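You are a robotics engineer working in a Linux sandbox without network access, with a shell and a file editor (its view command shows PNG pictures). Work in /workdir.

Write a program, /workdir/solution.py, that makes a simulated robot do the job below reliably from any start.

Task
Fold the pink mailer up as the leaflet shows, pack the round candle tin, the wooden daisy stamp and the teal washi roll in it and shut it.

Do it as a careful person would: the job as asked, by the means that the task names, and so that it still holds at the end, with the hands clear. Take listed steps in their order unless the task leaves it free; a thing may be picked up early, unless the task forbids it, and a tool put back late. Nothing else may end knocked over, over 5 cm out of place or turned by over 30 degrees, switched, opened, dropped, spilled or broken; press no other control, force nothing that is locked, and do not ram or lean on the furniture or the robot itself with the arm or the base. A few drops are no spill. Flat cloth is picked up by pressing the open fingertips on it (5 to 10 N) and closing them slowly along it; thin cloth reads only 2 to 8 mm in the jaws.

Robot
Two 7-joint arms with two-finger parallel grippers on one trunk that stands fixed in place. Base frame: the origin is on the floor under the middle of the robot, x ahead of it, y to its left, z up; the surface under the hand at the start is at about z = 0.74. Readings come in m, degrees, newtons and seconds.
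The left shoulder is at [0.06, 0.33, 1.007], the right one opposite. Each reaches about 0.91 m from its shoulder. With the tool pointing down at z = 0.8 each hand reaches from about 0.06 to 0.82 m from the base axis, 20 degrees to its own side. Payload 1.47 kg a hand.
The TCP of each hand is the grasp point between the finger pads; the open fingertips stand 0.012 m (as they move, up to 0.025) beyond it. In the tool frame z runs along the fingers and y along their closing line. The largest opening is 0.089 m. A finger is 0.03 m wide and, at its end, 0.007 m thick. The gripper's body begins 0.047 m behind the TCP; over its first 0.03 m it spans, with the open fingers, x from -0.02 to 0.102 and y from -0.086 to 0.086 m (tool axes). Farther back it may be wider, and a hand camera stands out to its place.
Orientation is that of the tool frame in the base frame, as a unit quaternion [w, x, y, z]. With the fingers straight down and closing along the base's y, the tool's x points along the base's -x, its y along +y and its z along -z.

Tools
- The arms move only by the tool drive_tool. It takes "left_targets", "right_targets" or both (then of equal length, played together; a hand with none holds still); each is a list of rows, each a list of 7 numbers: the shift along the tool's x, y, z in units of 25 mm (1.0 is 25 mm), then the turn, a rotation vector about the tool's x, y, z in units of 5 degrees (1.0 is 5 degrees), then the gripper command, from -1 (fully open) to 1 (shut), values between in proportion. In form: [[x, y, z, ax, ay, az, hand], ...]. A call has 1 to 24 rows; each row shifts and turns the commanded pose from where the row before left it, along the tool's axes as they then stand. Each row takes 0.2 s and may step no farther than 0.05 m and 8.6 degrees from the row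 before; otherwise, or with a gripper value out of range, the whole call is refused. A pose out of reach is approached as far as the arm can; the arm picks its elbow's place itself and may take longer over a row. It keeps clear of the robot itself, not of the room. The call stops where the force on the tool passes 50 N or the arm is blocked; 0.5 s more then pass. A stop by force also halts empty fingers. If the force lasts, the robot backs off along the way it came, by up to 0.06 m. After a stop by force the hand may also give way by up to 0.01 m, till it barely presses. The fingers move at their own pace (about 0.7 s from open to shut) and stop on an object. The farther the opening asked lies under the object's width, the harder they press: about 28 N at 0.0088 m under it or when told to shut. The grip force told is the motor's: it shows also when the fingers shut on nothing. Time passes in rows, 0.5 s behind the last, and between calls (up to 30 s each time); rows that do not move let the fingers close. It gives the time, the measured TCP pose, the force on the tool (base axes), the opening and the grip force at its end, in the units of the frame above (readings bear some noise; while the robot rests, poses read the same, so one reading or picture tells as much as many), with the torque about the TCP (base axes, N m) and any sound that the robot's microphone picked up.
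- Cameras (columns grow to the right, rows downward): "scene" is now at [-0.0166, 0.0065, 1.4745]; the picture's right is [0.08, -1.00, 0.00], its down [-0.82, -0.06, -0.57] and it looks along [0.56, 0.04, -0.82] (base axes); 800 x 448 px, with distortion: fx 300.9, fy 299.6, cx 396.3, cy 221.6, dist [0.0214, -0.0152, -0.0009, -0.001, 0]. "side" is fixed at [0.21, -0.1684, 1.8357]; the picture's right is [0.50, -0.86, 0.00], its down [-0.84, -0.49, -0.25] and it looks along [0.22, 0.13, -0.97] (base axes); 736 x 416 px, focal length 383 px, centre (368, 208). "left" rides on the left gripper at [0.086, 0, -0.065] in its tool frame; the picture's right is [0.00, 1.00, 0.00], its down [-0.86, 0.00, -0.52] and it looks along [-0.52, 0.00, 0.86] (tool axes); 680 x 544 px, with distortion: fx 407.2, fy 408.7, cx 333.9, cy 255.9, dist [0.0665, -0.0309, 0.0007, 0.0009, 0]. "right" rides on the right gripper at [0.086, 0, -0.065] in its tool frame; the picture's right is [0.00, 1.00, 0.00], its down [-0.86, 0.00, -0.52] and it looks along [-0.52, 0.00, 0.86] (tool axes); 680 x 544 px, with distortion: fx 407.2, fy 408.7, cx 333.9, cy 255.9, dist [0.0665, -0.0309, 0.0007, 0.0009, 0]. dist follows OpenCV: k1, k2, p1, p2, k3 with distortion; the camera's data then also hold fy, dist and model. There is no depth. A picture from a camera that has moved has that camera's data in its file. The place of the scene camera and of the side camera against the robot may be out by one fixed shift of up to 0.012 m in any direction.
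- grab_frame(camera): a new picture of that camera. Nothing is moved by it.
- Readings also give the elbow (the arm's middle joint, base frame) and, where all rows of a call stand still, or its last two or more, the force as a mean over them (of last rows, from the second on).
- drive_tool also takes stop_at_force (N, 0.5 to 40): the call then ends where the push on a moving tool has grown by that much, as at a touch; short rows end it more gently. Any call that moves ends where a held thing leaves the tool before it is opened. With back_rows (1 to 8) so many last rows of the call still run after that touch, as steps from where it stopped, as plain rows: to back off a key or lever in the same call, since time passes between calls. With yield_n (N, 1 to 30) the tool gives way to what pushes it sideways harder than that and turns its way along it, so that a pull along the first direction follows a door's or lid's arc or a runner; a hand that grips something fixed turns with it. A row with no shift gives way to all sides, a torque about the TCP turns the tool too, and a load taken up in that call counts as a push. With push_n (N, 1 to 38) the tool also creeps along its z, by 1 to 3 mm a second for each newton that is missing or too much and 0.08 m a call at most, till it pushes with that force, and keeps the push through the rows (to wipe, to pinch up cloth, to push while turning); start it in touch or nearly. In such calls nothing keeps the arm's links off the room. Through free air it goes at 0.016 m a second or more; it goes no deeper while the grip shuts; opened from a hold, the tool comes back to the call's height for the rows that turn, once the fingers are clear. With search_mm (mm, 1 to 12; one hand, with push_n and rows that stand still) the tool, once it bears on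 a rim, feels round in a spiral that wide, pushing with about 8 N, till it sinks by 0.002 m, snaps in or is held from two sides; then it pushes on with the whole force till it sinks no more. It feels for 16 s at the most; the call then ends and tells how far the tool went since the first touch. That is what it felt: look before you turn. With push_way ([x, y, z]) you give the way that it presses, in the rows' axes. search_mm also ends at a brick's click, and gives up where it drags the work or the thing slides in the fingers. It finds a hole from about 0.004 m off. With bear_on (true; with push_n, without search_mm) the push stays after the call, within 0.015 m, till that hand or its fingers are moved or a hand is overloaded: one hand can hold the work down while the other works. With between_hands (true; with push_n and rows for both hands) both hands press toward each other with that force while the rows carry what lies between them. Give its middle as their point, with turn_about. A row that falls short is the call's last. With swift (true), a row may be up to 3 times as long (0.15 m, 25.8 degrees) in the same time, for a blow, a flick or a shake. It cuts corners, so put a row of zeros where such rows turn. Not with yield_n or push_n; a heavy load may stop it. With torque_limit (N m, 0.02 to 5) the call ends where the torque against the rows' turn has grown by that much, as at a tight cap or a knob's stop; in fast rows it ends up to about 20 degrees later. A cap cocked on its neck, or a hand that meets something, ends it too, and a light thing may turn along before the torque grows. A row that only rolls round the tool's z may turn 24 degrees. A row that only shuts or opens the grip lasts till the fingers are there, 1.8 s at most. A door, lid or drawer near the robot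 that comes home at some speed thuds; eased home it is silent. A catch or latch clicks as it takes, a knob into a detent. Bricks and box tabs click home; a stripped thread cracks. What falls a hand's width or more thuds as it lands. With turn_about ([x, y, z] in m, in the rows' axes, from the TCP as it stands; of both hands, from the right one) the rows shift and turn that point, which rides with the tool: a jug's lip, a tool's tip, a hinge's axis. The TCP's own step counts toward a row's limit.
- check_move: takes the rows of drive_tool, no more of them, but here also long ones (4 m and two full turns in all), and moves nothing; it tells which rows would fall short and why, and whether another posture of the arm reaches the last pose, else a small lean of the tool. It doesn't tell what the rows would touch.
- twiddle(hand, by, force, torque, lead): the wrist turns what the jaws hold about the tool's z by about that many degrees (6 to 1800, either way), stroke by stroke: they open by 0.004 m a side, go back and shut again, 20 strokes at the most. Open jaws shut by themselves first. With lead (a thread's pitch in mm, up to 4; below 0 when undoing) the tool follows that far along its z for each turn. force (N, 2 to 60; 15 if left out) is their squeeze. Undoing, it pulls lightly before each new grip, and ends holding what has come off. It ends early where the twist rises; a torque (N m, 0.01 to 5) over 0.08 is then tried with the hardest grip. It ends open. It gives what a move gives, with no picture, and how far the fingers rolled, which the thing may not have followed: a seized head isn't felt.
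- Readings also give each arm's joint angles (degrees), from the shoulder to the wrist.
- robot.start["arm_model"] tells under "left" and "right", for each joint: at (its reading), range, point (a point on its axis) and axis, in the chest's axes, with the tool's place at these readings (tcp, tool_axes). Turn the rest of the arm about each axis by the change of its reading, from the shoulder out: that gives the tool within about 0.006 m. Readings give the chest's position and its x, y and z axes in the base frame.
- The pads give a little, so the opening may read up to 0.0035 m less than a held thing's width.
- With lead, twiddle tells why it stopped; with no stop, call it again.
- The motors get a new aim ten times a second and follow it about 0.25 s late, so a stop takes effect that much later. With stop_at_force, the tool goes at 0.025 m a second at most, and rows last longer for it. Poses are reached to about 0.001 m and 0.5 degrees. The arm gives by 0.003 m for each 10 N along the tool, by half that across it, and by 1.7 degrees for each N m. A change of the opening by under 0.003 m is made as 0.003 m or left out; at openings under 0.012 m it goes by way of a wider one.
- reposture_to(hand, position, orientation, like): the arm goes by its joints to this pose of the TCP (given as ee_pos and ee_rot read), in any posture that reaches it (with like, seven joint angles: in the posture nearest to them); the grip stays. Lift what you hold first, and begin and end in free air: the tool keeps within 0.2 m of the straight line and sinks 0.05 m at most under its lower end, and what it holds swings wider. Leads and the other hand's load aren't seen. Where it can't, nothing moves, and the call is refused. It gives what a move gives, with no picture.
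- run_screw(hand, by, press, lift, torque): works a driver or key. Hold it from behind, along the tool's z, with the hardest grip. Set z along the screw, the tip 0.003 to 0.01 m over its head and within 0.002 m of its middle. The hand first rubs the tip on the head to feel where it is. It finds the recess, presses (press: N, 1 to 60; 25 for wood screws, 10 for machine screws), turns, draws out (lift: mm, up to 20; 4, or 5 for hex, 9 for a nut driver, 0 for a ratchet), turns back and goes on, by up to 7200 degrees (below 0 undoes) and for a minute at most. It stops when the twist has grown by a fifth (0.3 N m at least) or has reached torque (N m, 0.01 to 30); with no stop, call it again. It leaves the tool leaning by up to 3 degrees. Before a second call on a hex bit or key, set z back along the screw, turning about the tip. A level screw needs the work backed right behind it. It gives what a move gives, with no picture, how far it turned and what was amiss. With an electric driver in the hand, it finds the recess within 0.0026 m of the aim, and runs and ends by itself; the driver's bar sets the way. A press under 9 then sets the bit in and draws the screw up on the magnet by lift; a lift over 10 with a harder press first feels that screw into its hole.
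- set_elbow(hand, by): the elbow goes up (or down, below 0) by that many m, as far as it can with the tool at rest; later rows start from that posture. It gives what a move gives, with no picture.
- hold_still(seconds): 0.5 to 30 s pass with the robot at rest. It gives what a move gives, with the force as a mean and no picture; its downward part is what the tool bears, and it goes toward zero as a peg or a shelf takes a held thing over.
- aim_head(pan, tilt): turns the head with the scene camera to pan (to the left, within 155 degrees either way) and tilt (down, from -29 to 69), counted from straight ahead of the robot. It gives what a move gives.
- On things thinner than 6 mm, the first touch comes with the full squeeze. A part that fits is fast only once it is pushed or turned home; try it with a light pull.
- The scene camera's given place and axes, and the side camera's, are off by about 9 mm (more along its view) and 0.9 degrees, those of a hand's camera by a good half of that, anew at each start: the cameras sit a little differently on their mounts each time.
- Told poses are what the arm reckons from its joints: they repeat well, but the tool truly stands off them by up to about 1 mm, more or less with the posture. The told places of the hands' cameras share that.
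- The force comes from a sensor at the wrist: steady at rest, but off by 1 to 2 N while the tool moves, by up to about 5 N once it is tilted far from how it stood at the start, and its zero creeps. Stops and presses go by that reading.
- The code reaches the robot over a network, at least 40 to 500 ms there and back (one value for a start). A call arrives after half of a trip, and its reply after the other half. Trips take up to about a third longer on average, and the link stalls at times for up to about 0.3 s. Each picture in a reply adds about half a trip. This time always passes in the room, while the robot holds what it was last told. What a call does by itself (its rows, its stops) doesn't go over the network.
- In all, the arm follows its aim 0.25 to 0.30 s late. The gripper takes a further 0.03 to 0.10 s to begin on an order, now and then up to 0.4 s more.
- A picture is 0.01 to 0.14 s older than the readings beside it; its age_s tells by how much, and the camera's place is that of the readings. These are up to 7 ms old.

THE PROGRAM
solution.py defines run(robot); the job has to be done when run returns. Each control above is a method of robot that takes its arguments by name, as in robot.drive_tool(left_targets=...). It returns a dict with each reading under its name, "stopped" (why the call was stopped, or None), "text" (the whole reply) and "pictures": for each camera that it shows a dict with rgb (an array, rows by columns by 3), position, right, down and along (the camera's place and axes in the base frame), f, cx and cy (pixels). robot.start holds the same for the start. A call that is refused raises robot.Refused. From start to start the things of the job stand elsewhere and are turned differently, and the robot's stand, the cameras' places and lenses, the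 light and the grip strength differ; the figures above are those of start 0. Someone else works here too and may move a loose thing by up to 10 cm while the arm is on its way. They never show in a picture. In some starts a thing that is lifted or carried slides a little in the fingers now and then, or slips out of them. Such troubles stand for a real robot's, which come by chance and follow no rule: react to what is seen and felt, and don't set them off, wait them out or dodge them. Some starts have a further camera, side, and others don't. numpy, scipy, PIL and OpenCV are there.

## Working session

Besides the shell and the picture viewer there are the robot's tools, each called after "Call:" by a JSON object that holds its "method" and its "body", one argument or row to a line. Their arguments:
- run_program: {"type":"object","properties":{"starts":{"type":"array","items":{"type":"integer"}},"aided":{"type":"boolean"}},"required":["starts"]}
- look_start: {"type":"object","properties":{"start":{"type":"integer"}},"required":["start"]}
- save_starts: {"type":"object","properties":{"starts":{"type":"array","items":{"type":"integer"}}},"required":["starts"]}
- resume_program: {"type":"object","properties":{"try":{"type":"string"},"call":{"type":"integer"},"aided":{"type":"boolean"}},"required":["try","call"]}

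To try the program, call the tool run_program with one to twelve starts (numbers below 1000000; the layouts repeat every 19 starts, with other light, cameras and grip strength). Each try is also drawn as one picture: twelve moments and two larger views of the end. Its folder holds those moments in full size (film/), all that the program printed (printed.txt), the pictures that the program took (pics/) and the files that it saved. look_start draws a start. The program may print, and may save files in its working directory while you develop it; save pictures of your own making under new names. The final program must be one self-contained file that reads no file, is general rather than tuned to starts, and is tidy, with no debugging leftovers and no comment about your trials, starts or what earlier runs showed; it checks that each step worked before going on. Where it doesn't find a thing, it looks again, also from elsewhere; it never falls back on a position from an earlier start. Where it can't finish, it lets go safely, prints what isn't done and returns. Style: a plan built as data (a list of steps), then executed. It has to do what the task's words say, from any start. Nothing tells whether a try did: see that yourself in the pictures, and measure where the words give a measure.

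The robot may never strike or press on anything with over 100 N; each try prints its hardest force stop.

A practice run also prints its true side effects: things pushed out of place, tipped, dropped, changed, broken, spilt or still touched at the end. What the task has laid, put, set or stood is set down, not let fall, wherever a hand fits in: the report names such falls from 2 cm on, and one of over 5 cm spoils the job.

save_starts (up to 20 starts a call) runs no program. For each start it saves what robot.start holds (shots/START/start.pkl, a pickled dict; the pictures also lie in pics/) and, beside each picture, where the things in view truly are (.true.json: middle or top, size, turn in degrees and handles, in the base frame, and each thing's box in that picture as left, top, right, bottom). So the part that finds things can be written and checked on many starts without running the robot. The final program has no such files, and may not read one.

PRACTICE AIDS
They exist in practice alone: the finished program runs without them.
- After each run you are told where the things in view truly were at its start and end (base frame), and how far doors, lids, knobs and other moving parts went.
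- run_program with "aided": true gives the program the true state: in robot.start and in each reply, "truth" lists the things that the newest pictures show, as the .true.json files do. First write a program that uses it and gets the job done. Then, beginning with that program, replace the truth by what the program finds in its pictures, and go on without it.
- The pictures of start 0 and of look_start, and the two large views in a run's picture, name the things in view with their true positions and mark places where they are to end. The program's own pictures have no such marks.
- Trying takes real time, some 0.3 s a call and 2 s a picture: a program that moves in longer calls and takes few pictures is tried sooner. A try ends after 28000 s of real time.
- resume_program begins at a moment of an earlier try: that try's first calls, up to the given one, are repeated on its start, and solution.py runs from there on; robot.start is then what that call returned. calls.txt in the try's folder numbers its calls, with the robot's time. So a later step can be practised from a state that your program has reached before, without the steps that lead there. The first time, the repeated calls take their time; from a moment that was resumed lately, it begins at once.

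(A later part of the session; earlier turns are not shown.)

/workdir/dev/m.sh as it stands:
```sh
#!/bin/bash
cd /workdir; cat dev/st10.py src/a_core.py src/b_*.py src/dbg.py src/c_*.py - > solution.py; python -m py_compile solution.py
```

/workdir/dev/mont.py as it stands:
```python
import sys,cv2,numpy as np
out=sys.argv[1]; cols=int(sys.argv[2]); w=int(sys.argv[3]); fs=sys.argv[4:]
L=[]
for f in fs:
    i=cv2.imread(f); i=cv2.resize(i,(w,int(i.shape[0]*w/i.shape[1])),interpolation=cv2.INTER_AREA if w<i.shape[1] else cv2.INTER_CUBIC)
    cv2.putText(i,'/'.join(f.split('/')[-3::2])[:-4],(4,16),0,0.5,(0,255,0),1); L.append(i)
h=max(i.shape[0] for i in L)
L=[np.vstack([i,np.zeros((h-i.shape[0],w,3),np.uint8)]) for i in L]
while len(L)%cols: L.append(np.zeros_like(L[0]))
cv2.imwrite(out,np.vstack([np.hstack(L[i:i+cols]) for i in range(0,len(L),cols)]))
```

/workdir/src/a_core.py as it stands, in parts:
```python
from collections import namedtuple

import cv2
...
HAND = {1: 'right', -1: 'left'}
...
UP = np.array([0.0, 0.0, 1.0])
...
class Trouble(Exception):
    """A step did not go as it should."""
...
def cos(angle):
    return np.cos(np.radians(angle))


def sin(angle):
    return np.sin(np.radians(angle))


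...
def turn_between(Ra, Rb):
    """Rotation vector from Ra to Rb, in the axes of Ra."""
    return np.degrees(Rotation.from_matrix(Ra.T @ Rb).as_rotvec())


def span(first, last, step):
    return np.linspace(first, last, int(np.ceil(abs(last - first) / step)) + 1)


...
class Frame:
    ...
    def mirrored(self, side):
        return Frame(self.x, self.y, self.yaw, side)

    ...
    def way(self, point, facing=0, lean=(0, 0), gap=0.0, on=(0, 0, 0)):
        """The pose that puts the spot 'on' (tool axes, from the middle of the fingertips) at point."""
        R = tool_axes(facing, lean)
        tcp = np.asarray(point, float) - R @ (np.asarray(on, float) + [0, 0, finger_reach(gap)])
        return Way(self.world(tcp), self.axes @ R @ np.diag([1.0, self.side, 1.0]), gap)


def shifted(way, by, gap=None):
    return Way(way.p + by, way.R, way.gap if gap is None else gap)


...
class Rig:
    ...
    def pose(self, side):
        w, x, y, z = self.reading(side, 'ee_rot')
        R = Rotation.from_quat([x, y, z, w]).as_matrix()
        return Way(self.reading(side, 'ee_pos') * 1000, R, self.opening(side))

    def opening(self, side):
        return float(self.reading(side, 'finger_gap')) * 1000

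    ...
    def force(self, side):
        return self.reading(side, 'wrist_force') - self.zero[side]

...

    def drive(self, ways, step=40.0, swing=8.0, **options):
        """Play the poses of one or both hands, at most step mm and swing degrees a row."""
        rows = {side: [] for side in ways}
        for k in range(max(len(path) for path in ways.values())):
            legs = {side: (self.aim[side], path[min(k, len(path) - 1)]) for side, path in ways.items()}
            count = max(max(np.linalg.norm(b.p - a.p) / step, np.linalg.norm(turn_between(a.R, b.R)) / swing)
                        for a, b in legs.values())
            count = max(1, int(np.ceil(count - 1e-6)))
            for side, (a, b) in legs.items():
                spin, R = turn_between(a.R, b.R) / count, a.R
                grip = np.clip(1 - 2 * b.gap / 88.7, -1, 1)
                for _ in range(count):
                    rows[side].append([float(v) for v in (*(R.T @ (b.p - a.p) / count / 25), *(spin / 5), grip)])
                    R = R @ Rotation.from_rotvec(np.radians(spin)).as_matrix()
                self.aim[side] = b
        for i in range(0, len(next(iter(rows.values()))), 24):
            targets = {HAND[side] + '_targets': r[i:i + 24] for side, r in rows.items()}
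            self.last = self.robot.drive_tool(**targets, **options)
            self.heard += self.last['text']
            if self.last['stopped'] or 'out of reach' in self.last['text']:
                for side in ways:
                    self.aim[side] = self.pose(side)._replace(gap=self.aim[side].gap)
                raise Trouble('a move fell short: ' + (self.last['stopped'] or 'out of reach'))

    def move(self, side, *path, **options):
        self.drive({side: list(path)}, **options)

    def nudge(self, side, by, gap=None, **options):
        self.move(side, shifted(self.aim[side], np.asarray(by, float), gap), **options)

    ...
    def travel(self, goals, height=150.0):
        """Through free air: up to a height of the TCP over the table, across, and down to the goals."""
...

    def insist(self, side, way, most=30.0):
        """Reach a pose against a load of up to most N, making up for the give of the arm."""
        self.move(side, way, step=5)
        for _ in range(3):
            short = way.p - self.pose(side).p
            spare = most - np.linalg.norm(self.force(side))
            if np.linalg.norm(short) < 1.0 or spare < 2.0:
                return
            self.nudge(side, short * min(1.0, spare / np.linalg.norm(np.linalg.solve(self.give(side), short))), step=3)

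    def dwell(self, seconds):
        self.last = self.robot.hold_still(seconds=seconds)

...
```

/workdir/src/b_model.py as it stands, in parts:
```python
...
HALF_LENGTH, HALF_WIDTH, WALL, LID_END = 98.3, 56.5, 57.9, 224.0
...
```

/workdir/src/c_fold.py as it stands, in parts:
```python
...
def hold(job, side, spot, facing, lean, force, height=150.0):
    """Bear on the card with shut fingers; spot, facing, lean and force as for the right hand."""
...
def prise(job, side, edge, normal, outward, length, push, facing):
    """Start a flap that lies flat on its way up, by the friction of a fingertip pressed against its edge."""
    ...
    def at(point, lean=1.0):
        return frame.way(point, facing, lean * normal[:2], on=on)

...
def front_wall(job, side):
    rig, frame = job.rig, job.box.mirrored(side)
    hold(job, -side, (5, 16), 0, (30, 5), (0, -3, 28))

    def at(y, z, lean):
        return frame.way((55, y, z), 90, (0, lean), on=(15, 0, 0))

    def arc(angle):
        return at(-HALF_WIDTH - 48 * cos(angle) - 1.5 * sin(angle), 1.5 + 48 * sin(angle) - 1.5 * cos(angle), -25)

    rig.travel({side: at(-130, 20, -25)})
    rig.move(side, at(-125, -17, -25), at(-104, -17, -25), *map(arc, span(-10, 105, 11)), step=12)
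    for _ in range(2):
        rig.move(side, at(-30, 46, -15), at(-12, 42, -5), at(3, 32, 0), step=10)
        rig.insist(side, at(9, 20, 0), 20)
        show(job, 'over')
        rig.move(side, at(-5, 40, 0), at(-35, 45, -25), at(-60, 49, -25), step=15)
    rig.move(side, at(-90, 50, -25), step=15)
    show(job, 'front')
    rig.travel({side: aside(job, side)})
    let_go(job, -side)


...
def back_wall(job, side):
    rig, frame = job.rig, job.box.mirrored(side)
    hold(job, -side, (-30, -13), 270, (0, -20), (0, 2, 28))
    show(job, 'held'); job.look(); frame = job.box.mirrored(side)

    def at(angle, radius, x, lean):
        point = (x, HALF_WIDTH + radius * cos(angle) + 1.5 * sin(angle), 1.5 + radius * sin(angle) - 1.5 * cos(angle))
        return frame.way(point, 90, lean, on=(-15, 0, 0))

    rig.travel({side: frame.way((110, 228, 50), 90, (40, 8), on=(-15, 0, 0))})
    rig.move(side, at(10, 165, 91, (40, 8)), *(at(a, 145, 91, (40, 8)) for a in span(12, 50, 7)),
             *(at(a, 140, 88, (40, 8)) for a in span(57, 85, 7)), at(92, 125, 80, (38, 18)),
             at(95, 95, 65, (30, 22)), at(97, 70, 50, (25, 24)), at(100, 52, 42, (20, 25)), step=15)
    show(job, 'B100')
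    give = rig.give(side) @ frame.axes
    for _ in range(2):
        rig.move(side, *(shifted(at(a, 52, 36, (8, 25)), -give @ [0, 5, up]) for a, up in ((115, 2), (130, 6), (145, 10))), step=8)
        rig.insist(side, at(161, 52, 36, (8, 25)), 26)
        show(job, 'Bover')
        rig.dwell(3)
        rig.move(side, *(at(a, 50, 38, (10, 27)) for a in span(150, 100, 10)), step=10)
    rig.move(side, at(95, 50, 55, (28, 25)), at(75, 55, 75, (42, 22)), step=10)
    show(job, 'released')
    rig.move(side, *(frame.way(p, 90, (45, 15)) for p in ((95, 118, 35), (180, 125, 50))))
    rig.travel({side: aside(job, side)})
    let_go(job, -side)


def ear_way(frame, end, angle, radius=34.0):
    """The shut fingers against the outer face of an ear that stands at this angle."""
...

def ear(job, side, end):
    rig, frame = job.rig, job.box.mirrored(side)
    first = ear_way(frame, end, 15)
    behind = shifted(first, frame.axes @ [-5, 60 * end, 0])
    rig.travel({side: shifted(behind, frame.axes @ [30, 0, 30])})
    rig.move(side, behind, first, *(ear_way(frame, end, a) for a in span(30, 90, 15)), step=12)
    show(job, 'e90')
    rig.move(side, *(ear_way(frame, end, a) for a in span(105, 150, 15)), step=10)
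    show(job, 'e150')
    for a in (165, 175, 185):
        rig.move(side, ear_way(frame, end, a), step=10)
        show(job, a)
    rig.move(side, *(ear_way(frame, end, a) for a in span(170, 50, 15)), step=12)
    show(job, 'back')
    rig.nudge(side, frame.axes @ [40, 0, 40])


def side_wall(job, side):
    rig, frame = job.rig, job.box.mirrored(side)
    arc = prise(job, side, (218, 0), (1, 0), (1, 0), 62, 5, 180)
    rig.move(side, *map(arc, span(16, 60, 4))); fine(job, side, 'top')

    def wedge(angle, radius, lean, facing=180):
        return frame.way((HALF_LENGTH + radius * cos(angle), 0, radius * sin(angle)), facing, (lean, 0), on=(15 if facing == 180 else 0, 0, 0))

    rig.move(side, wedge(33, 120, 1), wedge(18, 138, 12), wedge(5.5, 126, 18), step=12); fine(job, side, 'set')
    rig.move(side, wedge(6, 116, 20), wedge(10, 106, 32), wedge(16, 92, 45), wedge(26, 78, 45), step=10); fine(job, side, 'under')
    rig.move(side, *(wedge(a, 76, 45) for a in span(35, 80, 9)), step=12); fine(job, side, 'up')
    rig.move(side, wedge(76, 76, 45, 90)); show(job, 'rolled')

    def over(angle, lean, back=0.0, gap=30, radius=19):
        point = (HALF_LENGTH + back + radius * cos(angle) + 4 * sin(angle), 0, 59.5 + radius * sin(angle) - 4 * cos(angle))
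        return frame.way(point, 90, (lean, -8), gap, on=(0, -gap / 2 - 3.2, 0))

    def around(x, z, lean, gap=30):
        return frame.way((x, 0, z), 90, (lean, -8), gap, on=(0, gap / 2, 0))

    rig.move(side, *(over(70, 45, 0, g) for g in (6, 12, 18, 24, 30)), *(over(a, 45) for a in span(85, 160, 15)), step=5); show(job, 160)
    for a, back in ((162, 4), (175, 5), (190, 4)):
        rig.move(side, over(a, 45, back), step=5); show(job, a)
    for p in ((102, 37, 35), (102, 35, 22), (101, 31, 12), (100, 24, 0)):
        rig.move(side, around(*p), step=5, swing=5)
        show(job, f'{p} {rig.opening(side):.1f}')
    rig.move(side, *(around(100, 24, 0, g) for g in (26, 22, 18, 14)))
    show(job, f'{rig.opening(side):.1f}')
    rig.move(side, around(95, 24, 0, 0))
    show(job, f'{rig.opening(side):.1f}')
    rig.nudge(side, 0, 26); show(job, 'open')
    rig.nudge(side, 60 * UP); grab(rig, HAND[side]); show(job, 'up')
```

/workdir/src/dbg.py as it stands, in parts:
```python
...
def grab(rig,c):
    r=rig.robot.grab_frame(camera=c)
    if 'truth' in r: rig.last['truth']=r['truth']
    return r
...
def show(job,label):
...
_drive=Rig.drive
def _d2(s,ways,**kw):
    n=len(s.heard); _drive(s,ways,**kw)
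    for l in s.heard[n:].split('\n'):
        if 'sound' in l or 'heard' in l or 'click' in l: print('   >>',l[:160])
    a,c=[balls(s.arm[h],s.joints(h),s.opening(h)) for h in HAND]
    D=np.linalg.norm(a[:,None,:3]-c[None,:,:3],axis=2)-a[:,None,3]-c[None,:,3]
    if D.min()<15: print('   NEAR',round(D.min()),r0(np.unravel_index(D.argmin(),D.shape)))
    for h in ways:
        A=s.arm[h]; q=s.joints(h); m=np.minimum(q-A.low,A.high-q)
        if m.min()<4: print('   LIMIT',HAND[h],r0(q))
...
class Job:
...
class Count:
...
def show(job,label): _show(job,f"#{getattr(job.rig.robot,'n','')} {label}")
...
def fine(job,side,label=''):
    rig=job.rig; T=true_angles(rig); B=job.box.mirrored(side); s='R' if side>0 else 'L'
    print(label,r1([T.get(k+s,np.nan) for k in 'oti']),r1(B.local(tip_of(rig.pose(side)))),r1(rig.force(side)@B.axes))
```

Call:
{"method": "resume_program", "body": {
  "try": "031_start10",
  "call": 12,
  "aided": true
}}

```text
start 10: the program ran to its end; ended at 174 s after 69 calls; force stops 0; side effects: none; picture: runs/054_start10/film.png
truly, at the start (base frame, m): pink mailer middle [0.484, -0.014, 0.741], turned -90.0 degrees; round candle tin middle [0.559, -0.463, 0.751], turned 125.0 degrees; pink mailer inside top [0.488, -0.014, 0.743], turned -90.0 degrees; wooden daisy stamp middle [0.558, 0.318, 0.749], turned 98.0 degrees; washi roll middle [0.74, -0.199, 0.748], turned 161.0 degrees; pink mailer left outer wall middle [0.483, 0.114, 0.741], turned to -0.0 degrees (shut 90.0, open 0.0); pink mailer left wall top middle [0.483, 0.146, 0.741], turned to 0.0 degrees (shut 90.0, open 0.0); pink mailer left front ear middle [0.399, 0.106, 0.741], turned to -0.0 degrees (shut 90.0, open 0.0); pink mailer left inner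 wall middle [0.483, 0.178, 0.741], turned to 0.0 degrees (shut 90.0, open 0.0); pink mailer right inner wall middle [0.485, -0.205, 0.741], turned to 0.0 degrees (shut 90.0, open 0.0); washi roll middle [0.47, 0.26, 0.748], turned 0.0 degrees; pink mailer left back ear middle [0.567, 0.106, 0.741], turned to 0.0 degrees (shut 90.0, open 0.0); pink mailer right wall top middle [0.484, -0.174, 0.741], turned to 0.0 degrees (shut 90.0, open 0.0); pink mailer right front ear middle [0.4, -0.134, 0.741], turned to -0.0 degrees (shut 90.0, open 0.0); pink mailer front wall middle [0.399, -0.014, 0.741], turned to 0.0 degrees (shut 90.0, open 0.0); pink mailer right outer wall middle [0.484, -0.141, 0.741], turned to -0.0 degrees (shut 90.0, open 0.0)
truly, at the end (base frame, m): pink mailer middle [0.474, -0.031, 0.741], turned -91.0 degrees; round candle tin middle [0.559, -0.463, 0.751], turned 125.0 degrees; pink mailer inside top [0.478, -0.031, 0.743], turned -91.0 degrees; wooden daisy stamp middle [0.558, 0.318, 0.749], turned 98.0 degrees; washi roll middle [0.74, -0.199, 0.748], turned 161.0 degrees; pink mailer right lid wing middle [0.561, -0.141, 0.845], turned to 0.7 degrees (shut 90.0, open 0.0); pink mailer left lid wing middle [0.566, 0.075, 0.845], turned to 0.2 degrees (shut 90.0, open 0.0); washi roll middle [0.47, 0.26, 0.748], turned 0.0 degrees; pink mailer left inner wall middle [0.478, 0.161, 0.742], turned to 0.0 degrees (shut 90.0, open 0.0); pink mailer right inner wall middle [0.47, -0.223, 0.742], turned to 0.0 degrees (shut 90.0, open 0.0); pink mailer left wall top middle [0.477, 0.129, 0.742], turned to 0.0 degrees (shut 90.0, open 0.0); pink mailer right wall top middle [0.471, -0.191, 0.742], turned to 0.0 degrees (shut 90.0, open 0.0);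 pink mailer right back ear middle [0.543, -0.147, 0.769], turned to -36.3 degrees (shut 90.0, open 0.0); pink mailer left back ear middle [0.548, 0.083, 0.769], turned to -36.3 degrees (shut 90.0, open 0.0); pink mailer left front ear middle [0.403, 0.085, 0.768], turned to -39.4 degrees (shut 90.0, open 0.0); pink mailer right front ear middle [0.398, -0.143, 0.768], turned to -39.4 degrees (shut 90.0, open 0.0)
truly, parts that move: pink mailer left outer wall turns from 90 (shut) to 0 (open) degrees: -0 at the start, -0 to 4.2 on the way, 0 at the end; pink mailer left wall top turns from 90 (shut) to 0 (open) degrees: 0 at the start, 0 to 0 on the way, 0 at the end; pink mailer left front ear turns from 90 (shut) to 0 (open) degrees: -0 at the start, -73.9 to -0 on the way, -39.4 at the end; pink mailer left inner wall turns from 90 (shut) to 0 (open) degrees: 0 at the start, 0 to 0 on the way, 0 at the end; pink mailer right inner wall turns from 90 (shut) to 0 (open) degrees: 0 at the start, 0 to 0 on the way, 0 at the end; pink mailer left back ear turns from 90 (shut) to 0 (open) degrees: 0 at the start, -66 to 0.3 on the way, -36.3 at the end; pink mailer right wall top turns from 90 (shut) to 0 (open) degrees: 0 at the start, 0 to 0 on the way, 0 at the end; pink mailer right front ear turns from 90 (shut) to 0 (open) degrees: -0 at the start, -73.9 to 0.7 on the way, -39.4 at the end
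#22 over | F=160 eLF=-73 eRF=-73 | ([0, 7, 1], 2.0, 0) L[-7, 16, 10][0, 0, 26] R[55, -11, 22][2, -14, 14]
#27 over |  |  L[-7, 16, 10][0, 1, 26] R[54, -6, 22][1, -9, 18]
#29 front | F=92 eLF=-40 eRF=-40 |  L[-7, 16, 10][0, 0, 27] R[56, -104, 44][0, 0, 0]
#34 F |  | ([0, 0, 1], 0.0, 0)
#41 pinched 3.2 | F=90 | ([0, 0, 2], 0.0, 0) L[-55, 76, 10][1, 0, 22] R[55, -57, 30][0, -1, 0]
#42 up | B=49 oL=4 | ([1, 21, 45], 1.0, 50) L[-55, 76, 10][2, 1, 22] R[55, 6, 106][-2, -1, -3]
#48 placed | B=18 oL=1 | ([3, 31, 2], -2.0, 0) R[54, -29, 31][0, 0, 0]
#55 held | F=87 | ([0, -4, 1], -1.0, 0) L[29, -15, 7][-1, 1, 28]
#59 B100 | B=96 | ([0, -1, 1], 0.0, 0) L[29, -11, 7][-1, 1, 29] R[41, 64, 47][1, 3, 2]
   NEAR 13 [0, 0]
#64 Bover | B=153 eLB=-49 eRB=-49 lid=-62 |  L[29, -11, 7][-2, 1, 29] R[36, 25, 19][4, 3, 20]
   NEAR 12 [0, 0]
   NEAR 12 [0, 0]
   NEAR 11 [0, 0]
#71 Bover | B=157 eLB=-65 eRB=-65 lid=-68 |  L[29, -11, 7][-2, 1, 28] R[35, 23, 16][2, 2, 25]
#74 released | B=93 eRB=-36 lid=-34 |  L[29, -11, 7][-2, 1, 29] R[72, 86, 49][0, 0, 0]
#81 B | eLB=-36 | ([0, 0, 1], 0.0, 0)
```

```bash
cd /workdir; python - <<'E'
s=open('src/a_core.py').read()
a=s.index('    def insist('); b=s.index('    def dwell(')
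s=s[:a]+'''    def insist(self, side, way, first, most):
        """Press down to a pose against a load of first to most N, making up for the give of the arm."""
        give = self.give(side) @ UP
        self.move(side, shifted(way, -first * give), step=5)
        for _ in range(2):
            more = min((self.pose(side).p - way.p)[2] / give[2], most - self.force(side)[2])
            if more < 2.5:
                return
            self.nudge(side, -more * give, step=3)

'''+s[b:]
open('src/a_core.py','w').write(s)
s=open('src/c_fold.py').read()
s=s.replace("rig.insist(side, at(9, 20, 0), 20)","rig.insist(side, at(8, 21, 0), 12, 17)").replace("rig.insist(side, at(161, 52, 36, (8, 25)), 26)","rig.insist(side, at(160, 52, 36, (8, 25)), 20, 26)")
a=s.index('def ear(job'); b=s.index('def side_wall(')
s=s[:a]+'''def ear(job, side, end):
    rig, frame = job.rig, job.box.mirrored(side)
    first = ear_way(frame, end, 15)
    behind = shifted(first, frame.axes @ [-5, 62 * end, 0])
    rig.travel({side: shifted(behind, frame.axes @ [30, 0, 30])})
    rig.move(side, behind, first, *(ear_way(frame, end, a) for a in span(30, 176, 15)), step=12)
    show(job, 'e over')
    rig.move(side, *(ear_way(frame, end, a, 30) for a in span(165, 50, 15)), step=12)
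    rig.nudge(side, frame.axes @ [40, 0, 40])
    show(job, 'back')


'''+s[b:]
a=s.index('def side_wall(')
s=s[:a]+'''def side_wall(job, side):
    rig, frame = job.rig, job.box.mirrored(side)
    arc = prise(job, side, (218, 0), (1, 0), (1, 0), 62, 5, 180)
    rig.move(side, *map(arc, span(16, 60, 4))); fine(job, side, 'top')

    def wedge(angle, radius, lean, facing=180):
        return frame.way((HALF_LENGTH + radius * cos(angle), 0, radius * sin(angle)), facing, (lean, 0), on=(15 if facing == 180 else 0, 0, 0))

    rig.move(side, wedge(33, 120, 1), wedge(18, 138, 12), wedge(5.5, 126, 18), step=12); fine(job, side, 'set')
    rig.move(side, wedge(6, 116, 20), wedge(10, 106, 32), wedge(16, 92, 45), wedge(26, 78, 45),
             *(wedge(a, 76, 45) for a in span(35, 80, 9)), wedge(76, 76, 45, 90), step=12); show(job, 'rolled')

    def over(angle, lean, back=0.0, gap=30, radius=19):
        point = (HALF_LENGTH + back + radius * cos(angle) + 4 * sin(angle), 0, 59.5 + radius * sin(angle) - 4 * cos(angle))
        return frame.way(point, 90, (lean, -8), gap, on=(0, -gap / 2 - 3.2, 0))

    def around(x, z, lean, gap=30):
        return frame.way((x, 0, z), 90, (lean, -8), gap, on=(0, gap / 2, 0))

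    rig.move(side, *(over(70, 45, 0, g) for g in (6, 12, 18, 24, 30)), *(over(a, 45) for a in span(85, 160, 15)), step=5); show(job, 160)
    for a, back in ((162, 4), (175, 5), (190, 5), (205, 5), (215, 5)):
        rig.move(side, over(a, 45 if a < 200 else 35, back), step=5); show(job, a)
    for p in ((102, 35, 22), (101, 31, 12), (100, 24, 0)):
        rig.move(side, around(*p), step=5, swing=5)
        show(job, f'{p} {rig.opening(side):.1f}')
    rig.move(side, *(around(100, 24, 0, g) for g in (26, 22, 18, 14)))
    show(job, f'{rig.opening(side):.1f}')
    rig.move(side, around(95, 24, 0, 0))
    show(job, f'{rig.opening(side):.1f}')
    rig.nudge(side, 0, 26); show(job, 'open')
    rig.nudge(side, 60 * UP); grab(rig, HAND[side]); show(job, 'up')
'''
open('src/c_fold.py','w').write(s)
E
dev/m.sh <<'E'
@guarded
def run(robot):
    job=Job(Count(robot,81)); rig=job.rig
    hold(job,-1,(42,0),0,(25,0),(0,0,28)); grab(rig,'side'); grab(rig,'left'); show(job,'held')
    ear(job,1,-1); ear(job,1,1)
    side_wall(job,1)
E
```

```text
(no output)
```

Call:
{"method": "resume_program", "body": {
  "try": "054_start10",
  "call": 81,
  "aided": true
}}

```text
start 10: the program ran to its end; ended at 251 s after 38 calls; force stops 0; side effects: wj mailer is still touched; picture: runs/055_start10/film.png
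truly, at the start (base frame, m): pink mailer middle [0.484, -0.014, 0.741], turned -90.0 degrees; round candle tin middle [0.559, -0.463, 0.751], turned 125.0 degrees; pink mailer inside top [0.488, -0.014, 0.743], turned -90.0 degrees; wooden daisy stamp middle [0.558, 0.318, 0.749], turned 98.0 degrees; washi roll middle [0.74, -0.199, 0.748], turned 161.0 degrees; pink mailer left outer wall middle [0.483, 0.114, 0.741], turned to -0.0 degrees (shut 90.0, open 0.0); pink mailer left wall top middle [0.483, 0.146, 0.741], turned to 0.0 degrees (shut 90.0, open 0.0); pink mailer left front ear middle [0.399, 0.106, 0.741], turned to -0.0 degrees (shut 90.0, open 0.0); pink mailer left inner wall middle [0.483, 0.178, 0.741], turned to 0.0 degrees (shut 90.0, open 0.0); pink mailer right inner wall middle [0.485, -0.205, 0.741], turned to 0.0 degrees (shut 90.0, open 0.0); washi roll middle [0.47, 0.26, 0.748], turned 0.0 degrees; pink mailer left back ear middle [0.567, 0.106, 0.741], turned to 0.0 degrees (shut 90.0, open 0.0); pink mailer right wall top middle [0.484, -0.174, 0.741], turned to 0.0 degrees (shut 90.0, open 0.0); pink mailer right front ear middle [0.4, -0.134, 0.741], turned to -0.0 degrees (shut 90.0, open 0.0); pink mailer front wall middle [0.399, -0.014, 0.741], turned to 0.0 degrees (shut 90.0, open 0.0); pink mailer right outer wall middle [0.484, -0.141, 0.741], turned to -0.0 degrees (shut 90.0, open 0.0)
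truly, at the end (base frame, m): pink mailer middle [0.475, -0.029, 0.741], turned -90.0 degrees; round candle tin middle [0.559, -0.463, 0.751], turned 125.0 degrees; pink mailer inside top [0.479, -0.029, 0.743], turned -90.0 degrees; wooden daisy stamp middle [0.558, 0.318, 0.749], turned 98.0 degrees; washi roll middle [0.74, -0.199, 0.748], turned 161.0 degrees; pink mailer right wall top middle [0.474, -0.124, 0.801], turned to 73.1 degrees (shut 90.0, open 0.0); pink mailer right inner wall middle [0.474, -0.121, 0.773], turned to 105.9 degrees (shut 90.0, open 0.0); pink mailer right outer wall middle [0.474, -0.128, 0.771], turned to 89.7 degrees (shut 90.0, open 0.0); pink mailer front wall middle [0.416, -0.029, 0.77], turned to 84.1 degrees (shut 90.0, open 0.0); pink mailer left outer wall middle [0.476, 0.098, 0.742], turned to 0.0 degrees (shut 90.0, open 0.0); pink mailer back wall middle [0.535, -0.03, 0.771], turned to 84.0 degrees (shut 90.0, open 0.0); pink mailer right front ear middle [0.44, -0.124, 0.772], turned to 89.5 degrees (shut 90.0, open 0.0); pink mailer right back ear middle [0.509, -0.125, 0.772], turned to 89.5 degrees (shut 90.0, open 0.0); pink mailer left front ear middle [0.401, 0.085, 0.767], turned to -39.8 degrees (shut 90.0, open 0.0); pink mailer right lid wing middle [0.572, -0.138, 0.842], turned to 0.6 degrees (shut 90.0, open 0.0); pink mailer left wall top middle [0.476, 0.131, 0.742], turned to 0.0 degrees (shut 90.0, open 0.0)
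truly, parts that move: pink mailer left outer wall turns from 90 (shut) to 0 (open) degrees: -0 at the start, -0 to 4.2 on the way, 0 at the end; pink mailer left wall top turns from 90 (shut) to 0 (open) degrees: 0 at the start, 0 to 0 on the way, 0 at the end; pink mailer left front ear turns from 90 (shut) to 0 (open) degrees: -0 at the start, -73.9 to -0 on the way, -39.8 at the end; pink mailer left inner wall turns from 90 (shut) to 0 (open) degrees: 0 at the start, 0 to 0 on the way, 0 at the end; pink mailer right inner wall turns from 90 (shut) to 0 (open) degrees: 0 at the start, 0 to 109.3 on the way, 105.9 at the end; pink mailer left back ear turns from 90 (shut) to 0 (open) degrees: 0 at the start, -66 to 0.3 on the way, -36.2 at the end; pink mailer right wall top turns from 90 (shut) to 0 (open) degrees: 0 at the start, 0 to 89.7 on the way, 73.1 at the end; pink mailer right front ear turns from 90 (shut) to 0 (open) degrees: -0 at the start, -73.9 to 172 on the way, 89.5 at the end
#87 held | F=87 B=89 eLF=-39 eRF=-39 eLB=-36 lid=-34 | ([0, 0, 1], 0.0, 0) L[-43, -1, 8][0, 0, 28]
#90 e over | F=81 eRF=172 eRB=-36 | ([-2, 3, 1], 2.0, 0) L[-44, -1, 8][-3, 0, 30] R[63, -44, 28][2, 7, 2]
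#92 back | eRF=90 |  L[-44, -1, 8][-2, -1, 29] R[165, -46, 67][-1, 0, 0]
#94 e over | B=80 eRB=170 | ([-2, 1, 1], 1.0, 0) L[-44, -2, 8][-2, -1, 29] R[61, 48, 27][1, -2, 0]
#96 back | eRB=87 |  L[-44, -2, 8][-3, -2, 29] R[166, 46, 69][1, 0, 0]
   prise [218.0, 0.0, 0.3] -1.0 [4.7, -1.1, 0.0]
#101 prised | oR=2 tR=5 iR=5 |  L[-44, -1, 8][-3, -1, 29] R[231, 0, 14][7, 0, 0]
top [-0.0, 41.0, 20.1] [201.4, -0.5, 53.7] [3.9, -0.5, 3.3]
set [0.0, 15.1, 4.3] [237.6, 0.0, 7.6] [0.0, 0.0, 0.0]
#105 rolled | oR=71 tR=23 iR=9 |  L[-44, -1, 8][-2, -1, 29] R[115, -1, 73][1, -1, 0]
#106 160 | eRF=107 eRB=105 oR=93 tR=44 iR=13 |  L[-44, -1, 8][-2, -1, 29] R[94, 0, 59][3, -1, 6]
#107 162 | eRF=99 eRB=98 |  L[-44, -1, 8][-2, -1, 29] R[96, 0, 59][0, 0, 6]
#108 175 | eRF=92 eRB=93 oR=91 tR=57 |  L[-44, -1, 8][-2, -1, 29] R[95, 1, 56][0, -1, 7]
#109 190 | tR=72 iR=17 |  L[-44, -1, 8][-2, -1, 29] R[94, 1, 52][0, -1, 10]
#110 205 | tR=79 iR=30 |  L[-44, -1, 8][-2, -1, 29] R[96, 1, 51][1, -4, 14]
#111 215 | F=83 B=82 tR=83 iR=38 |  L[-44, -1, 8][-2, -1, 28] R[97, 1, 49][0, -4, 16]
#112 (102, 35, 22) 30.4 | eRB=91 oR=88 tR=86 iR=44 |  L[-44, -1, 8][-2, -1, 29] R[86, -1, 41][0, 0, 3]
#113 (101, 31, 12) 30.4 | eRF=89 tR=88 iR=51 |  L[-44, -1, 8][-2, -1, 29] R[84, -1, 35][-1, 0, 3]
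#114 (100, 24, 0) 30.4 | tR=90 iR=61 |  L[-44, -1, 8][-2, -1, 29] R[84, 0, 24][1, -2, 4]
#115 16.8 | B=84 tR=79 iR=90 |  L[-44, -1, 8][-2, -1, 29] R[90, -1, 24][-3, 2, 1]
#116 9.7 | tR=71 iR=109 |  L[-44, -1, 8][-2, -1, 29] R[93, 0, 25][0, -2, 5]
#117 open | tR=73 iR=106 |  L[-44, -1, 8][-2, -1, 29] R[93, -1, 25][0, 0, 0]
#119 up |  |  L[-44, -1, 8][-3, -2, 30] R[94, -1, 83][0, 0, 0]
```

```bash
cd /workdir; ls runs/055_start10/pics; python dev/mont.py v/a.png 2 700 runs/055_start10/pics/*right.png runs/055_start10/film/11_*.png; dev/m.sh <<'E'
@guarded
def run(robot):
    job=Job(Count(robot,114)); rig=job.rig; side=1; frame=job.box.mirrored(1); rig.aim[1]=rig.aim[1]._replace(gap=30)
    def around(x, z, lean, gap=30):
        return frame.way((x, 0, z), 90, (lean, -8), gap, on=(0, gap / 2, 0))
    for g in (24,20,16,12,0):
        rig.move(side, around(100 if g else 95, 24, 0, g)); fine(job,1,f'{g} {rig.opening(1):.1f}'); print([l for l in rig.last['text'].split('\n') if not l.startswith(('left','right','chest','head','truth'))][:4], [k for k in rig.last if not k.startswith(('left','right'))])
E
```

```text
108_scene.json
108_scene.png
113_side.json
113_side.png
114_left.json
114_left.png
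152_right.json
152_right.png
```

Call:
{"method": "resume_program", "body": {
  "try": "055_start10",
  "call": 114,
  "aided": true
}}

```text
start 10: the program ran to its end; ended at 248 s after 2 calls; force stops 0; side effects: wj mailer is still touched; wj mailer right side is still touched; wj mailer right inner is still touched; picture: runs/056_start10/film.png
truly, at the start (base frame, m): pink mailer middle [0.484, -0.014, 0.741], turned -90.0 degrees; round candle tin middle [0.559, -0.463, 0.751], turned 125.0 degrees; pink mailer inside top [0.488, -0.014, 0.743], turned -90.0 degrees; wooden daisy stamp middle [0.558, 0.318, 0.749], turned 98.0 degrees; washi roll middle [0.74, -0.199, 0.748], turned 161.0 degrees; pink mailer left outer wall middle [0.483, 0.114, 0.741], turned to -0.0 degrees (shut 90.0, open 0.0); pink mailer left wall top middle [0.483, 0.146, 0.741], turned to 0.0 degrees (shut 90.0, open 0.0); pink mailer left front ear middle [0.399, 0.106, 0.741], turned to -0.0 degrees (shut 90.0, open 0.0); pink mailer left inner wall middle [0.483, 0.178, 0.741], turned to 0.0 degrees (shut 90.0, open 0.0); pink mailer right inner wall middle [0.485, -0.205, 0.741], turned to 0.0 degrees (shut 90.0, open 0.0); washi roll middle [0.47, 0.26, 0.748], turned 0.0 degrees; pink mailer left back ear middle [0.567, 0.106, 0.741], turned to 0.0 degrees (shut 90.0, open 0.0); pink mailer right wall top middle [0.484, -0.174, 0.741], turned to 0.0 degrees (shut 90.0, open 0.0); pink mailer right front ear middle [0.4, -0.134, 0.741], turned to -0.0 degrees (shut 90.0, open 0.0); pink mailer front wall middle [0.399, -0.014, 0.741], turned to 0.0 degrees (shut 90.0, open 0.0); pink mailer right outer wall middle [0.484, -0.141, 0.741], turned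 to -0.0 degrees (shut 90.0, open 0.0)
truly, at the end (base frame, m): pink mailer middle [0.475, -0.03, 0.741], turned -90.0 degrees; round candle tin middle [0.559, -0.463, 0.751], turned 125.0 degrees; pink mailer inside top [0.479, -0.03, 0.743], turned -90.0 degrees; wooden daisy stamp middle [0.558, 0.318, 0.749], turned 98.0 degrees; washi roll middle [0.74, -0.199, 0.748], turned 161.0 degrees; pink mailer right wall top middle [0.475, -0.126, 0.8], turned to 83.3 degrees (shut 90.0, open 0.0); pink mailer right inner wall middle [0.475, -0.114, 0.773], turned to 80.5 degrees (shut 90.0, open 0.0); pink mailer right outer wall middle [0.475, -0.129, 0.771], turned to 88.7 degrees (shut 90.0, open 0.0); pink mailer right front ear middle [0.44, -0.125, 0.772], turned to 89.3 degrees (shut 90.0, open 0.0); pink mailer right back ear middle [0.509, -0.125, 0.772], turned to 89.3 degrees (shut 90.0, open 0.0); pink mailer front wall middle [0.416, -0.03, 0.77], turned to 84.1 degrees (shut 90.0, open 0.0); pink mailer left outer wall middle [0.476, 0.098, 0.742], turned to 0.0 degrees (shut 90.0, open 0.0); pink mailer back wall middle [0.535, -0.03, 0.771], turned to 84.1 degrees (shut 90.0, open 0.0); pink mailer left front ear middle [0.401, 0.085, 0.767], turned to -39.8 degrees (shut 90.0, open 0.0); pink mailer left back ear middle [0.55, 0.085, 0.768], turned to -36.2 degrees (shut 90.0, open 0.0); pink mailer left wall top middle [0.476, 0.13, 0.742], turned to 0.0 degrees (shut 90.0, open 0.0)
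truly, parts that move: pink mailer left outer wall turns from 90 (shut) to 0 (open) degrees: -0 at the start, -0 to -0 on the way, 0 at the end; pink mailer left wall top turns from 90 (shut) to 0 (open) degrees: 0 at the start, 0 to 0 on the way, 0 at the end; pink mailer left front ear turns from 90 (shut) to 0 (open) degrees: -0 at the start, -40.4 to -0 on the way, -39.8 at the end; pink mailer left inner wall turns from 90 (shut) to 0 (open) degrees: 0 at the start, 0 to 0 on the way, 0 at the end; pink mailer right inner wall turns from 90 (shut) to 0 (open) degrees: 0 at the start, 0 to 80.6 on the way, 80.5 at the end; pink mailer left back ear turns from 90 (shut) to 0 (open) degrees: 0 at the start, -36.3 to 0 on the way, -36.2 at the end; pink mailer right wall top turns from 90 (shut) to 0 (open) degrees: 0 at the start, 0 to 90 on the way, 83.3 at the end; pink mailer right front ear turns from 90 (shut) to 0 (open) degrees: -0 at the start, -39.4 to 172 on the way, 89.3 at the end
24 21.2 [89.3, 90.0, 72.8] [89.6, -1.7, 22.7] [0.7, -3.2, 0.7]
['time: 246.0'] ['stopped', 'text', 'time', 'chest position', 'chest axes', 'head pan, tilt', 'truth', 'pictures']
TROUBLE a move fell short: stopped in row 1 (right hand): the held thing left the tool; the commanded pose is now the measured one
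```

View /workdir/v/a.png

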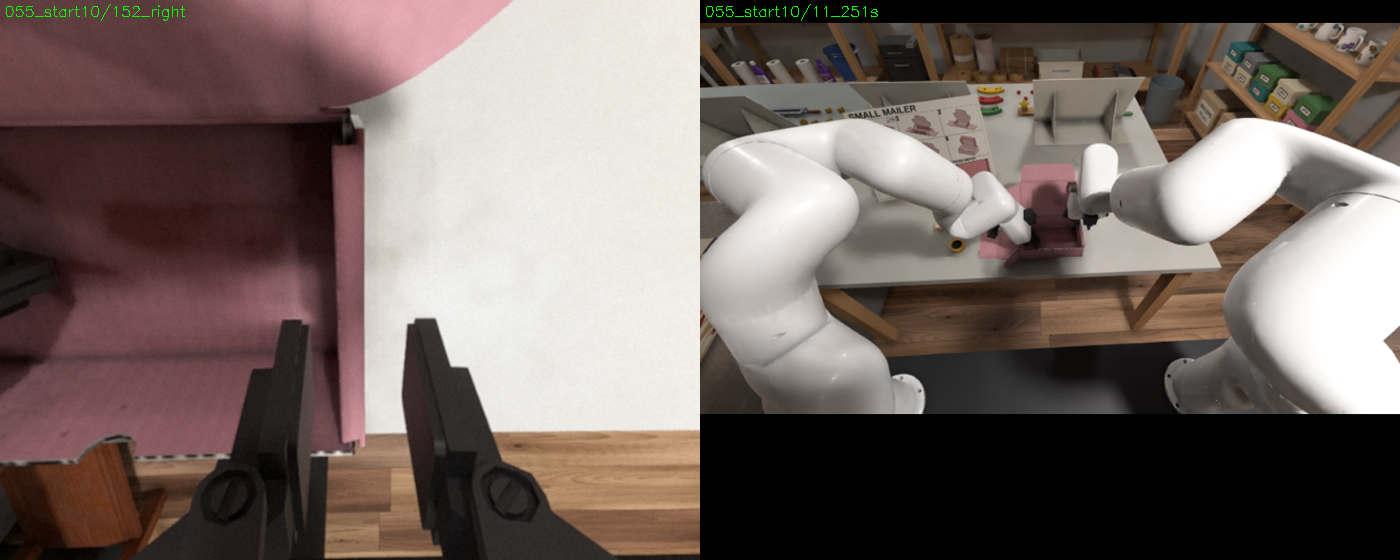

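```bash
cd /workdir; python - <<'E'
s=open('src/a_core.py').read()
a=s.index('    def drive('); b=s.index('    def move(')
s=s[:a]+'''    def rows_for(self, ways, step, swing):
        """Rows of drive_tool from the aims through the poses, and for each row the pose that it makes for."""
        rows, bound_for, aim = {side: [] for side in ways}, [], dict(self.aim)
        for k in range(max(len(path) for path in ways.values())):
            legs = {side: (aim[side], path[min(k, len(path) - 1)]) for side, path in ways.items()}
            count = max(max(np.linalg.norm(b.p - a.p) / step, np.linalg.norm(turn_between(a.R, b.R)) / swing)
                        for a, b in legs.values())
            count = max(1, int(np.ceil(count - 1e-6)))
            bound_for += [k] * count
            for side, (a, b) in legs.items():
                spin, R = turn_between(a.R, b.R) / count, a.R
                grip = np.clip(1 - 2 * b.gap / 88.7, -1, 1)
                for _ in range(count):
                    rows[side].append([float(v) for v in (*(R.T @ (b.p - a.p) / count / 25), *(spin / 5), grip)])
                    R = R @ Rotation.from_rotvec(np.radians(spin)).as_matrix()
                aim[side] = b
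        return rows, bound_for

    def drive(self, ways, step=40.0, swing=8.0, carrying=False, **options):
        """Play the poses of one or both hands, at most step mm and swing degrees a row."""
        rows, bound_for = self.rows_for(ways, step, swing)
        for first in range(0, len(bound_for), 24):
            targets = {HAND[side] + '_targets': r[first:first + 24] for side, r in rows.items()}
            self.last = self.robot.drive_tool(**targets, **options)
            self.heard += self.last['text']
            why = self.last['stopped'] or ('out of reach' if 'out of reach' in self.last['text'] else None)
            if why:
                for side in ways:
                    self.aim[side] = self.pose(side)._replace(gap=self.aim[side].gap)
                row = re.search(r'row (\\d+)', why)
                if carrying or 'left the tool' not in why:
                    raise Trouble('a move fell short: ' + why)
                k = bound_for[min(first + int(row[1]), len(bound_for)) - 1] if row else bound_for[first]
                return self.drive({side: path[min(k, len(path) - 1):] for side, path in ways.items()}, step, swing)
        for side, path in ways.items():
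            self.aim[side] = path[-1]

'''+s[b:]
s=s.replace("from collections import namedtuple\n","import re\nfrom collections import namedtuple\n")
open('src/a_core.py','w').write(s)
d=open('src/dbg.py').read()
d=d.replace("def _d2(s,ways,**kw):\n    n=len(s.heard); _drive(s,ways,**kw)","def _d2(s,ways,*a,**kw):\n    n=len(s.heard); _drive(s,ways,*a,**kw)")
d=d.replace("if 'sound' in l or 'heard' in l or 'click' in l: print","if l.strip() and not l.startswith(('left_','right_','chest','head','time')): print")
open('src/dbg.py','w').write(d)
E
dev/m.sh <<'E'
@guarded
def run(robot):
    job=Job(Count(robot,114)); rig=job.rig; side=1; frame=job.box.mirrored(1); rig.aim[1]=rig.aim[1]._replace(gap=30)
    def around(x, z, lean, gap=30):
        return frame.way((x, 0, z), 90, (lean, -8), gap, on=(0, gap / 2, 0))
    for g in (24,20,16,12,0):
        rig.move(side, around(100 if g else 95, 24, 0, g)); fine(job,1,f'{g} {rig.opening(1):.1f}')
    show(job,'')
    rig.nudge(1,0,26); fine(job,1,'open')
    rig.nudge(1,50*UP)
    top=frame.way((95,0,61),90,(0,-3))
    rig.move(1,shifted(top,12*UP))
    for f in (0,10,20,30):
        rig.move(1,shifted(top,-f*rig.give(1)@UP),step=3); fine(job,1,f); show(job,'')
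    rig.dwell(3)
    rig.move(1,shifted(top,20*UP)); fine(job,1,'off'); show(job,'')
E
```

```text
(no output)
```

Call:
{"method": "resume_program", "body": {
  "try": "055_start10",
  "call": 114,
  "aided": true
}}

```text
start 10: the program ran to its end; ended at 266 s after 14 calls; force stops 0; side effects: wj mailer is still touched; picture: runs/057_start10/film.png
truly, at the start (base frame, m): pink mailer middle [0.484, -0.014, 0.741], turned -90.0 degrees; round candle tin middle [0.559, -0.463, 0.751], turned 125.0 degrees; pink mailer inside top [0.488, -0.014, 0.743], turned -90.0 degrees; wooden daisy stamp middle [0.558, 0.318, 0.749], turned 98.0 degrees; washi roll middle [0.74, -0.199, 0.748], turned 161.0 degrees; pink mailer left outer wall middle [0.483, 0.114, 0.741], turned to -0.0 degrees (shut 90.0, open 0.0); pink mailer left wall top middle [0.483, 0.146, 0.741], turned to 0.0 degrees (shut 90.0, open 0.0); pink mailer left front ear middle [0.399, 0.106, 0.741], turned to -0.0 degrees (shut 90.0, open 0.0); pink mailer left inner wall middle [0.483, 0.178, 0.741], turned to 0.0 degrees (shut 90.0, open 0.0); pink mailer right inner wall middle [0.485, -0.205, 0.741], turned to 0.0 degrees (shut 90.0, open 0.0); washi roll middle [0.47, 0.26, 0.748], turned 0.0 degrees; pink mailer left back ear middle [0.567, 0.106, 0.741], turned to 0.0 degrees (shut 90.0, open 0.0); pink mailer right wall top middle [0.484, -0.174, 0.741], turned to 0.0 degrees (shut 90.0, open 0.0); pink mailer right front ear middle [0.4, -0.134, 0.741], turned to -0.0 degrees (shut 90.0, open 0.0); pink mailer front wall middle [0.399, -0.014, 0.741], turned to 0.0 degrees (shut 90.0, open 0.0); pink mailer right outer wall middle [0.484, -0.141, 0.741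], turned to -0.0 degrees (shut 90.0, open 0.0)
truly, at the end (base frame, m): pink mailer middle [0.475, -0.029, 0.741], turned -90.0 degrees; round candle tin middle [0.559, -0.463, 0.751], turned 125.0 degrees; pink mailer inside top [0.479, -0.029, 0.743], turned -90.0 degrees; wooden daisy stamp middle [0.558, 0.318, 0.749], turned 98.0 degrees; washi roll middle [0.74, -0.199, 0.748], turned 161.0 degrees; pink mailer right wall top middle [0.475, -0.125, 0.799], turned to 92.0 degrees (shut 90.0, open 0.0); pink mailer right inner wall middle [0.475, -0.121, 0.771], turned to 87.3 degrees (shut 90.0, open 0.0); pink mailer right outer wall middle [0.475, -0.128, 0.771], turned to 89.5 degrees (shut 90.0, open 0.0); pink mailer front wall middle [0.418, -0.029, 0.77], turned to 88.1 degrees (shut 90.0, open 0.0); pink mailer back wall middle [0.533, -0.03, 0.771], turned to 87.9 degrees (shut 90.0, open 0.0); pink mailer left outer wall middle [0.476, 0.098, 0.742], turned to 0.0 degrees (shut 90.0, open 0.0); pink mailer right front ear middle [0.442, -0.124, 0.77], turned to 89.5 degrees (shut 90.0, open 0.0); pink mailer right back ear middle [0.507, -0.125, 0.77], turned to 89.5 degrees (shut 90.0, open 0.0); pink mailer right lid wing middle [0.566, -0.138, 0.845], turned to 0.6 degrees (shut 90.0, open 0.0); pink mailer left front ear middle [0.403, 0.085, 0.769], turned to -39.8 degrees (shut 90.0, open 0.0); pink mailer left wall top middle [0.476, 0.131, 0.742], turned to 0.0 degrees (shut 90.0, open 0.0)
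truly, parts that move: pink mailer left outer wall turns from 90 (shut) to 0 (open) degrees: -0 at the start, -0 to -0 on the way, 0 at the end; pink mailer left wall top turns from 90 (shut) to 0 (open) degrees: 0 at the start, 0 to 0 on the way, 0 at the end; pink mailer left front ear turns from 90 (shut) to 0 (open) degrees: -0 at the start, -39.8 to -0 on the way, -39.8 at the end; pink mailer left inner wall turns from 90 (shut) to 0 (open) degrees: 0 at the start, 0 to 0 on the way, 0 at the end; pink mailer right inner wall turns from 90 (shut) to 0 (open) degrees: 0 at the start, 0 to 109.5 on the way, 87.3 at the end; pink mailer left back ear turns from 90 (shut) to 0 (open) degrees: 0 at the start, 0 to 0 on the way, 0 at the end; pink mailer right wall top turns from 90 (shut) to 0 (open) degrees: 0 at the start, 0 to 92 on the way, 92 at the end; pink mailer right front ear turns from 90 (shut) to 0 (open) degrees: -0 at the start, -0 to 90.3 on the way, 89.5 at the end
   >> right joints allow a turn about the tool's z of: [190.0, -210.0]
24 21.2 [89.2, 90.0, 72.8] [89.6, -1.4, 22.8] [1.0, -2.9, 0.4]
   >> right joints allow a turn about the tool's z of: [190.0, -210.0]
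20 20.8 [89.0, 89.5, 74.0] [90.0, -1.3, 22.7] [0.5, -4.0, 1.7]
   >> right joints allow a turn about the tool's z of: [190.0, -200.0]
16 18.9 [88.9, 83.2, 83.4] [91.2, -1.2, 23.1] [-1.0, -3.3, 1.1]
   >> right joints allow a turn about the tool's z of: [190.0, -200.0]
12 13.2 [89.5, 70.9, 103.4] [94.0, -1.0, 23.9] [-1.5, -1.5, 2.1]
   >> right joints allow a turn about the tool's z of: [190.0, -200.0]
0 9.2 [90.0, 70.5, 109.5] [95.4, -0.9, 24.0] [-0.6, -3.6, 5.0]
#119  | F=84 B=84 eLF=-40 eRF=90 eRB=90 oR=90 tR=70 iR=110 | ([0, 0, 1], 0.0, 0) L[-42, -2, 8][-1, 0, 28] R[95, -1, 24][-1, -4, 5]
   >> right joints allow a turn about the tool's z of: [190.0, -200.0]
open [89.7, 73.1, 105.9] [95.4, -1.3, 24.2] [-0.0, -0.4, -0.1]
   >> right joints allow a turn about the tool's z of: [190.0, -200.0]
   >> right joints allow a turn about the tool's z of: [190.0, -200.0]
   >> right joints allow a turn about the tool's z of: [190.0, -200.0]
   >> heard: click, click
0 [89.5, 80.7, 98.5] [95.2, 0.2, 61.5] [-0.0, -0.9, 2.7]
#123  | tR=81 iR=98 |  L[-42, -2, 8][-1, 0, 28] R[95, 0, 62][0, -1, 3]
   >> right joints allow a turn about the tool's z of: [190.0, -200.0]
10 [89.6, 80.7, 98.5] [95.0, 0.3, 61.3] [-1.0, -0.5, 11.0]
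#124  | F=88 B=88 |  L[-42, -2, 8][-1, 0, 28] R[95, 0, 61][-1, 0, 11]
   >> right joints allow a turn about the tool's z of: [190.0, -200.0]
20 [89.5, 85.3, 94.0] [94.9, 0.3, 61.2] [-2.7, -0.3, 20.1]
#125  | tR=85 iR=94 |  L[-42, -2, 8][-1, 0, 28] R[95, 0, 61][-3, 0, 20]
   >> right joints allow a turn about the tool's z of: [190.0, -200.0]
30 [89.5, 90.2, 89.5] [94.9, 0.3, 60.7] [-3.2, 0.2, 27.9]
#126  | tR=90 iR=90 |  L[-42, -2, 8][-1, 1, 27] R[95, 0, 61][-3, 0, 28]
   >> right joints allow a turn about the tool's z of: [190.0, -200.0]
off [89.5, 92.0, 87.3] [95.7, -0.4, 79.7] [-0.1, -0.2, 0.4]
#128  | tR=92 iR=87 |  L[-42, -2, 8][-1, 0, 28] R[96, 0, 80][0, 0, 0]
```

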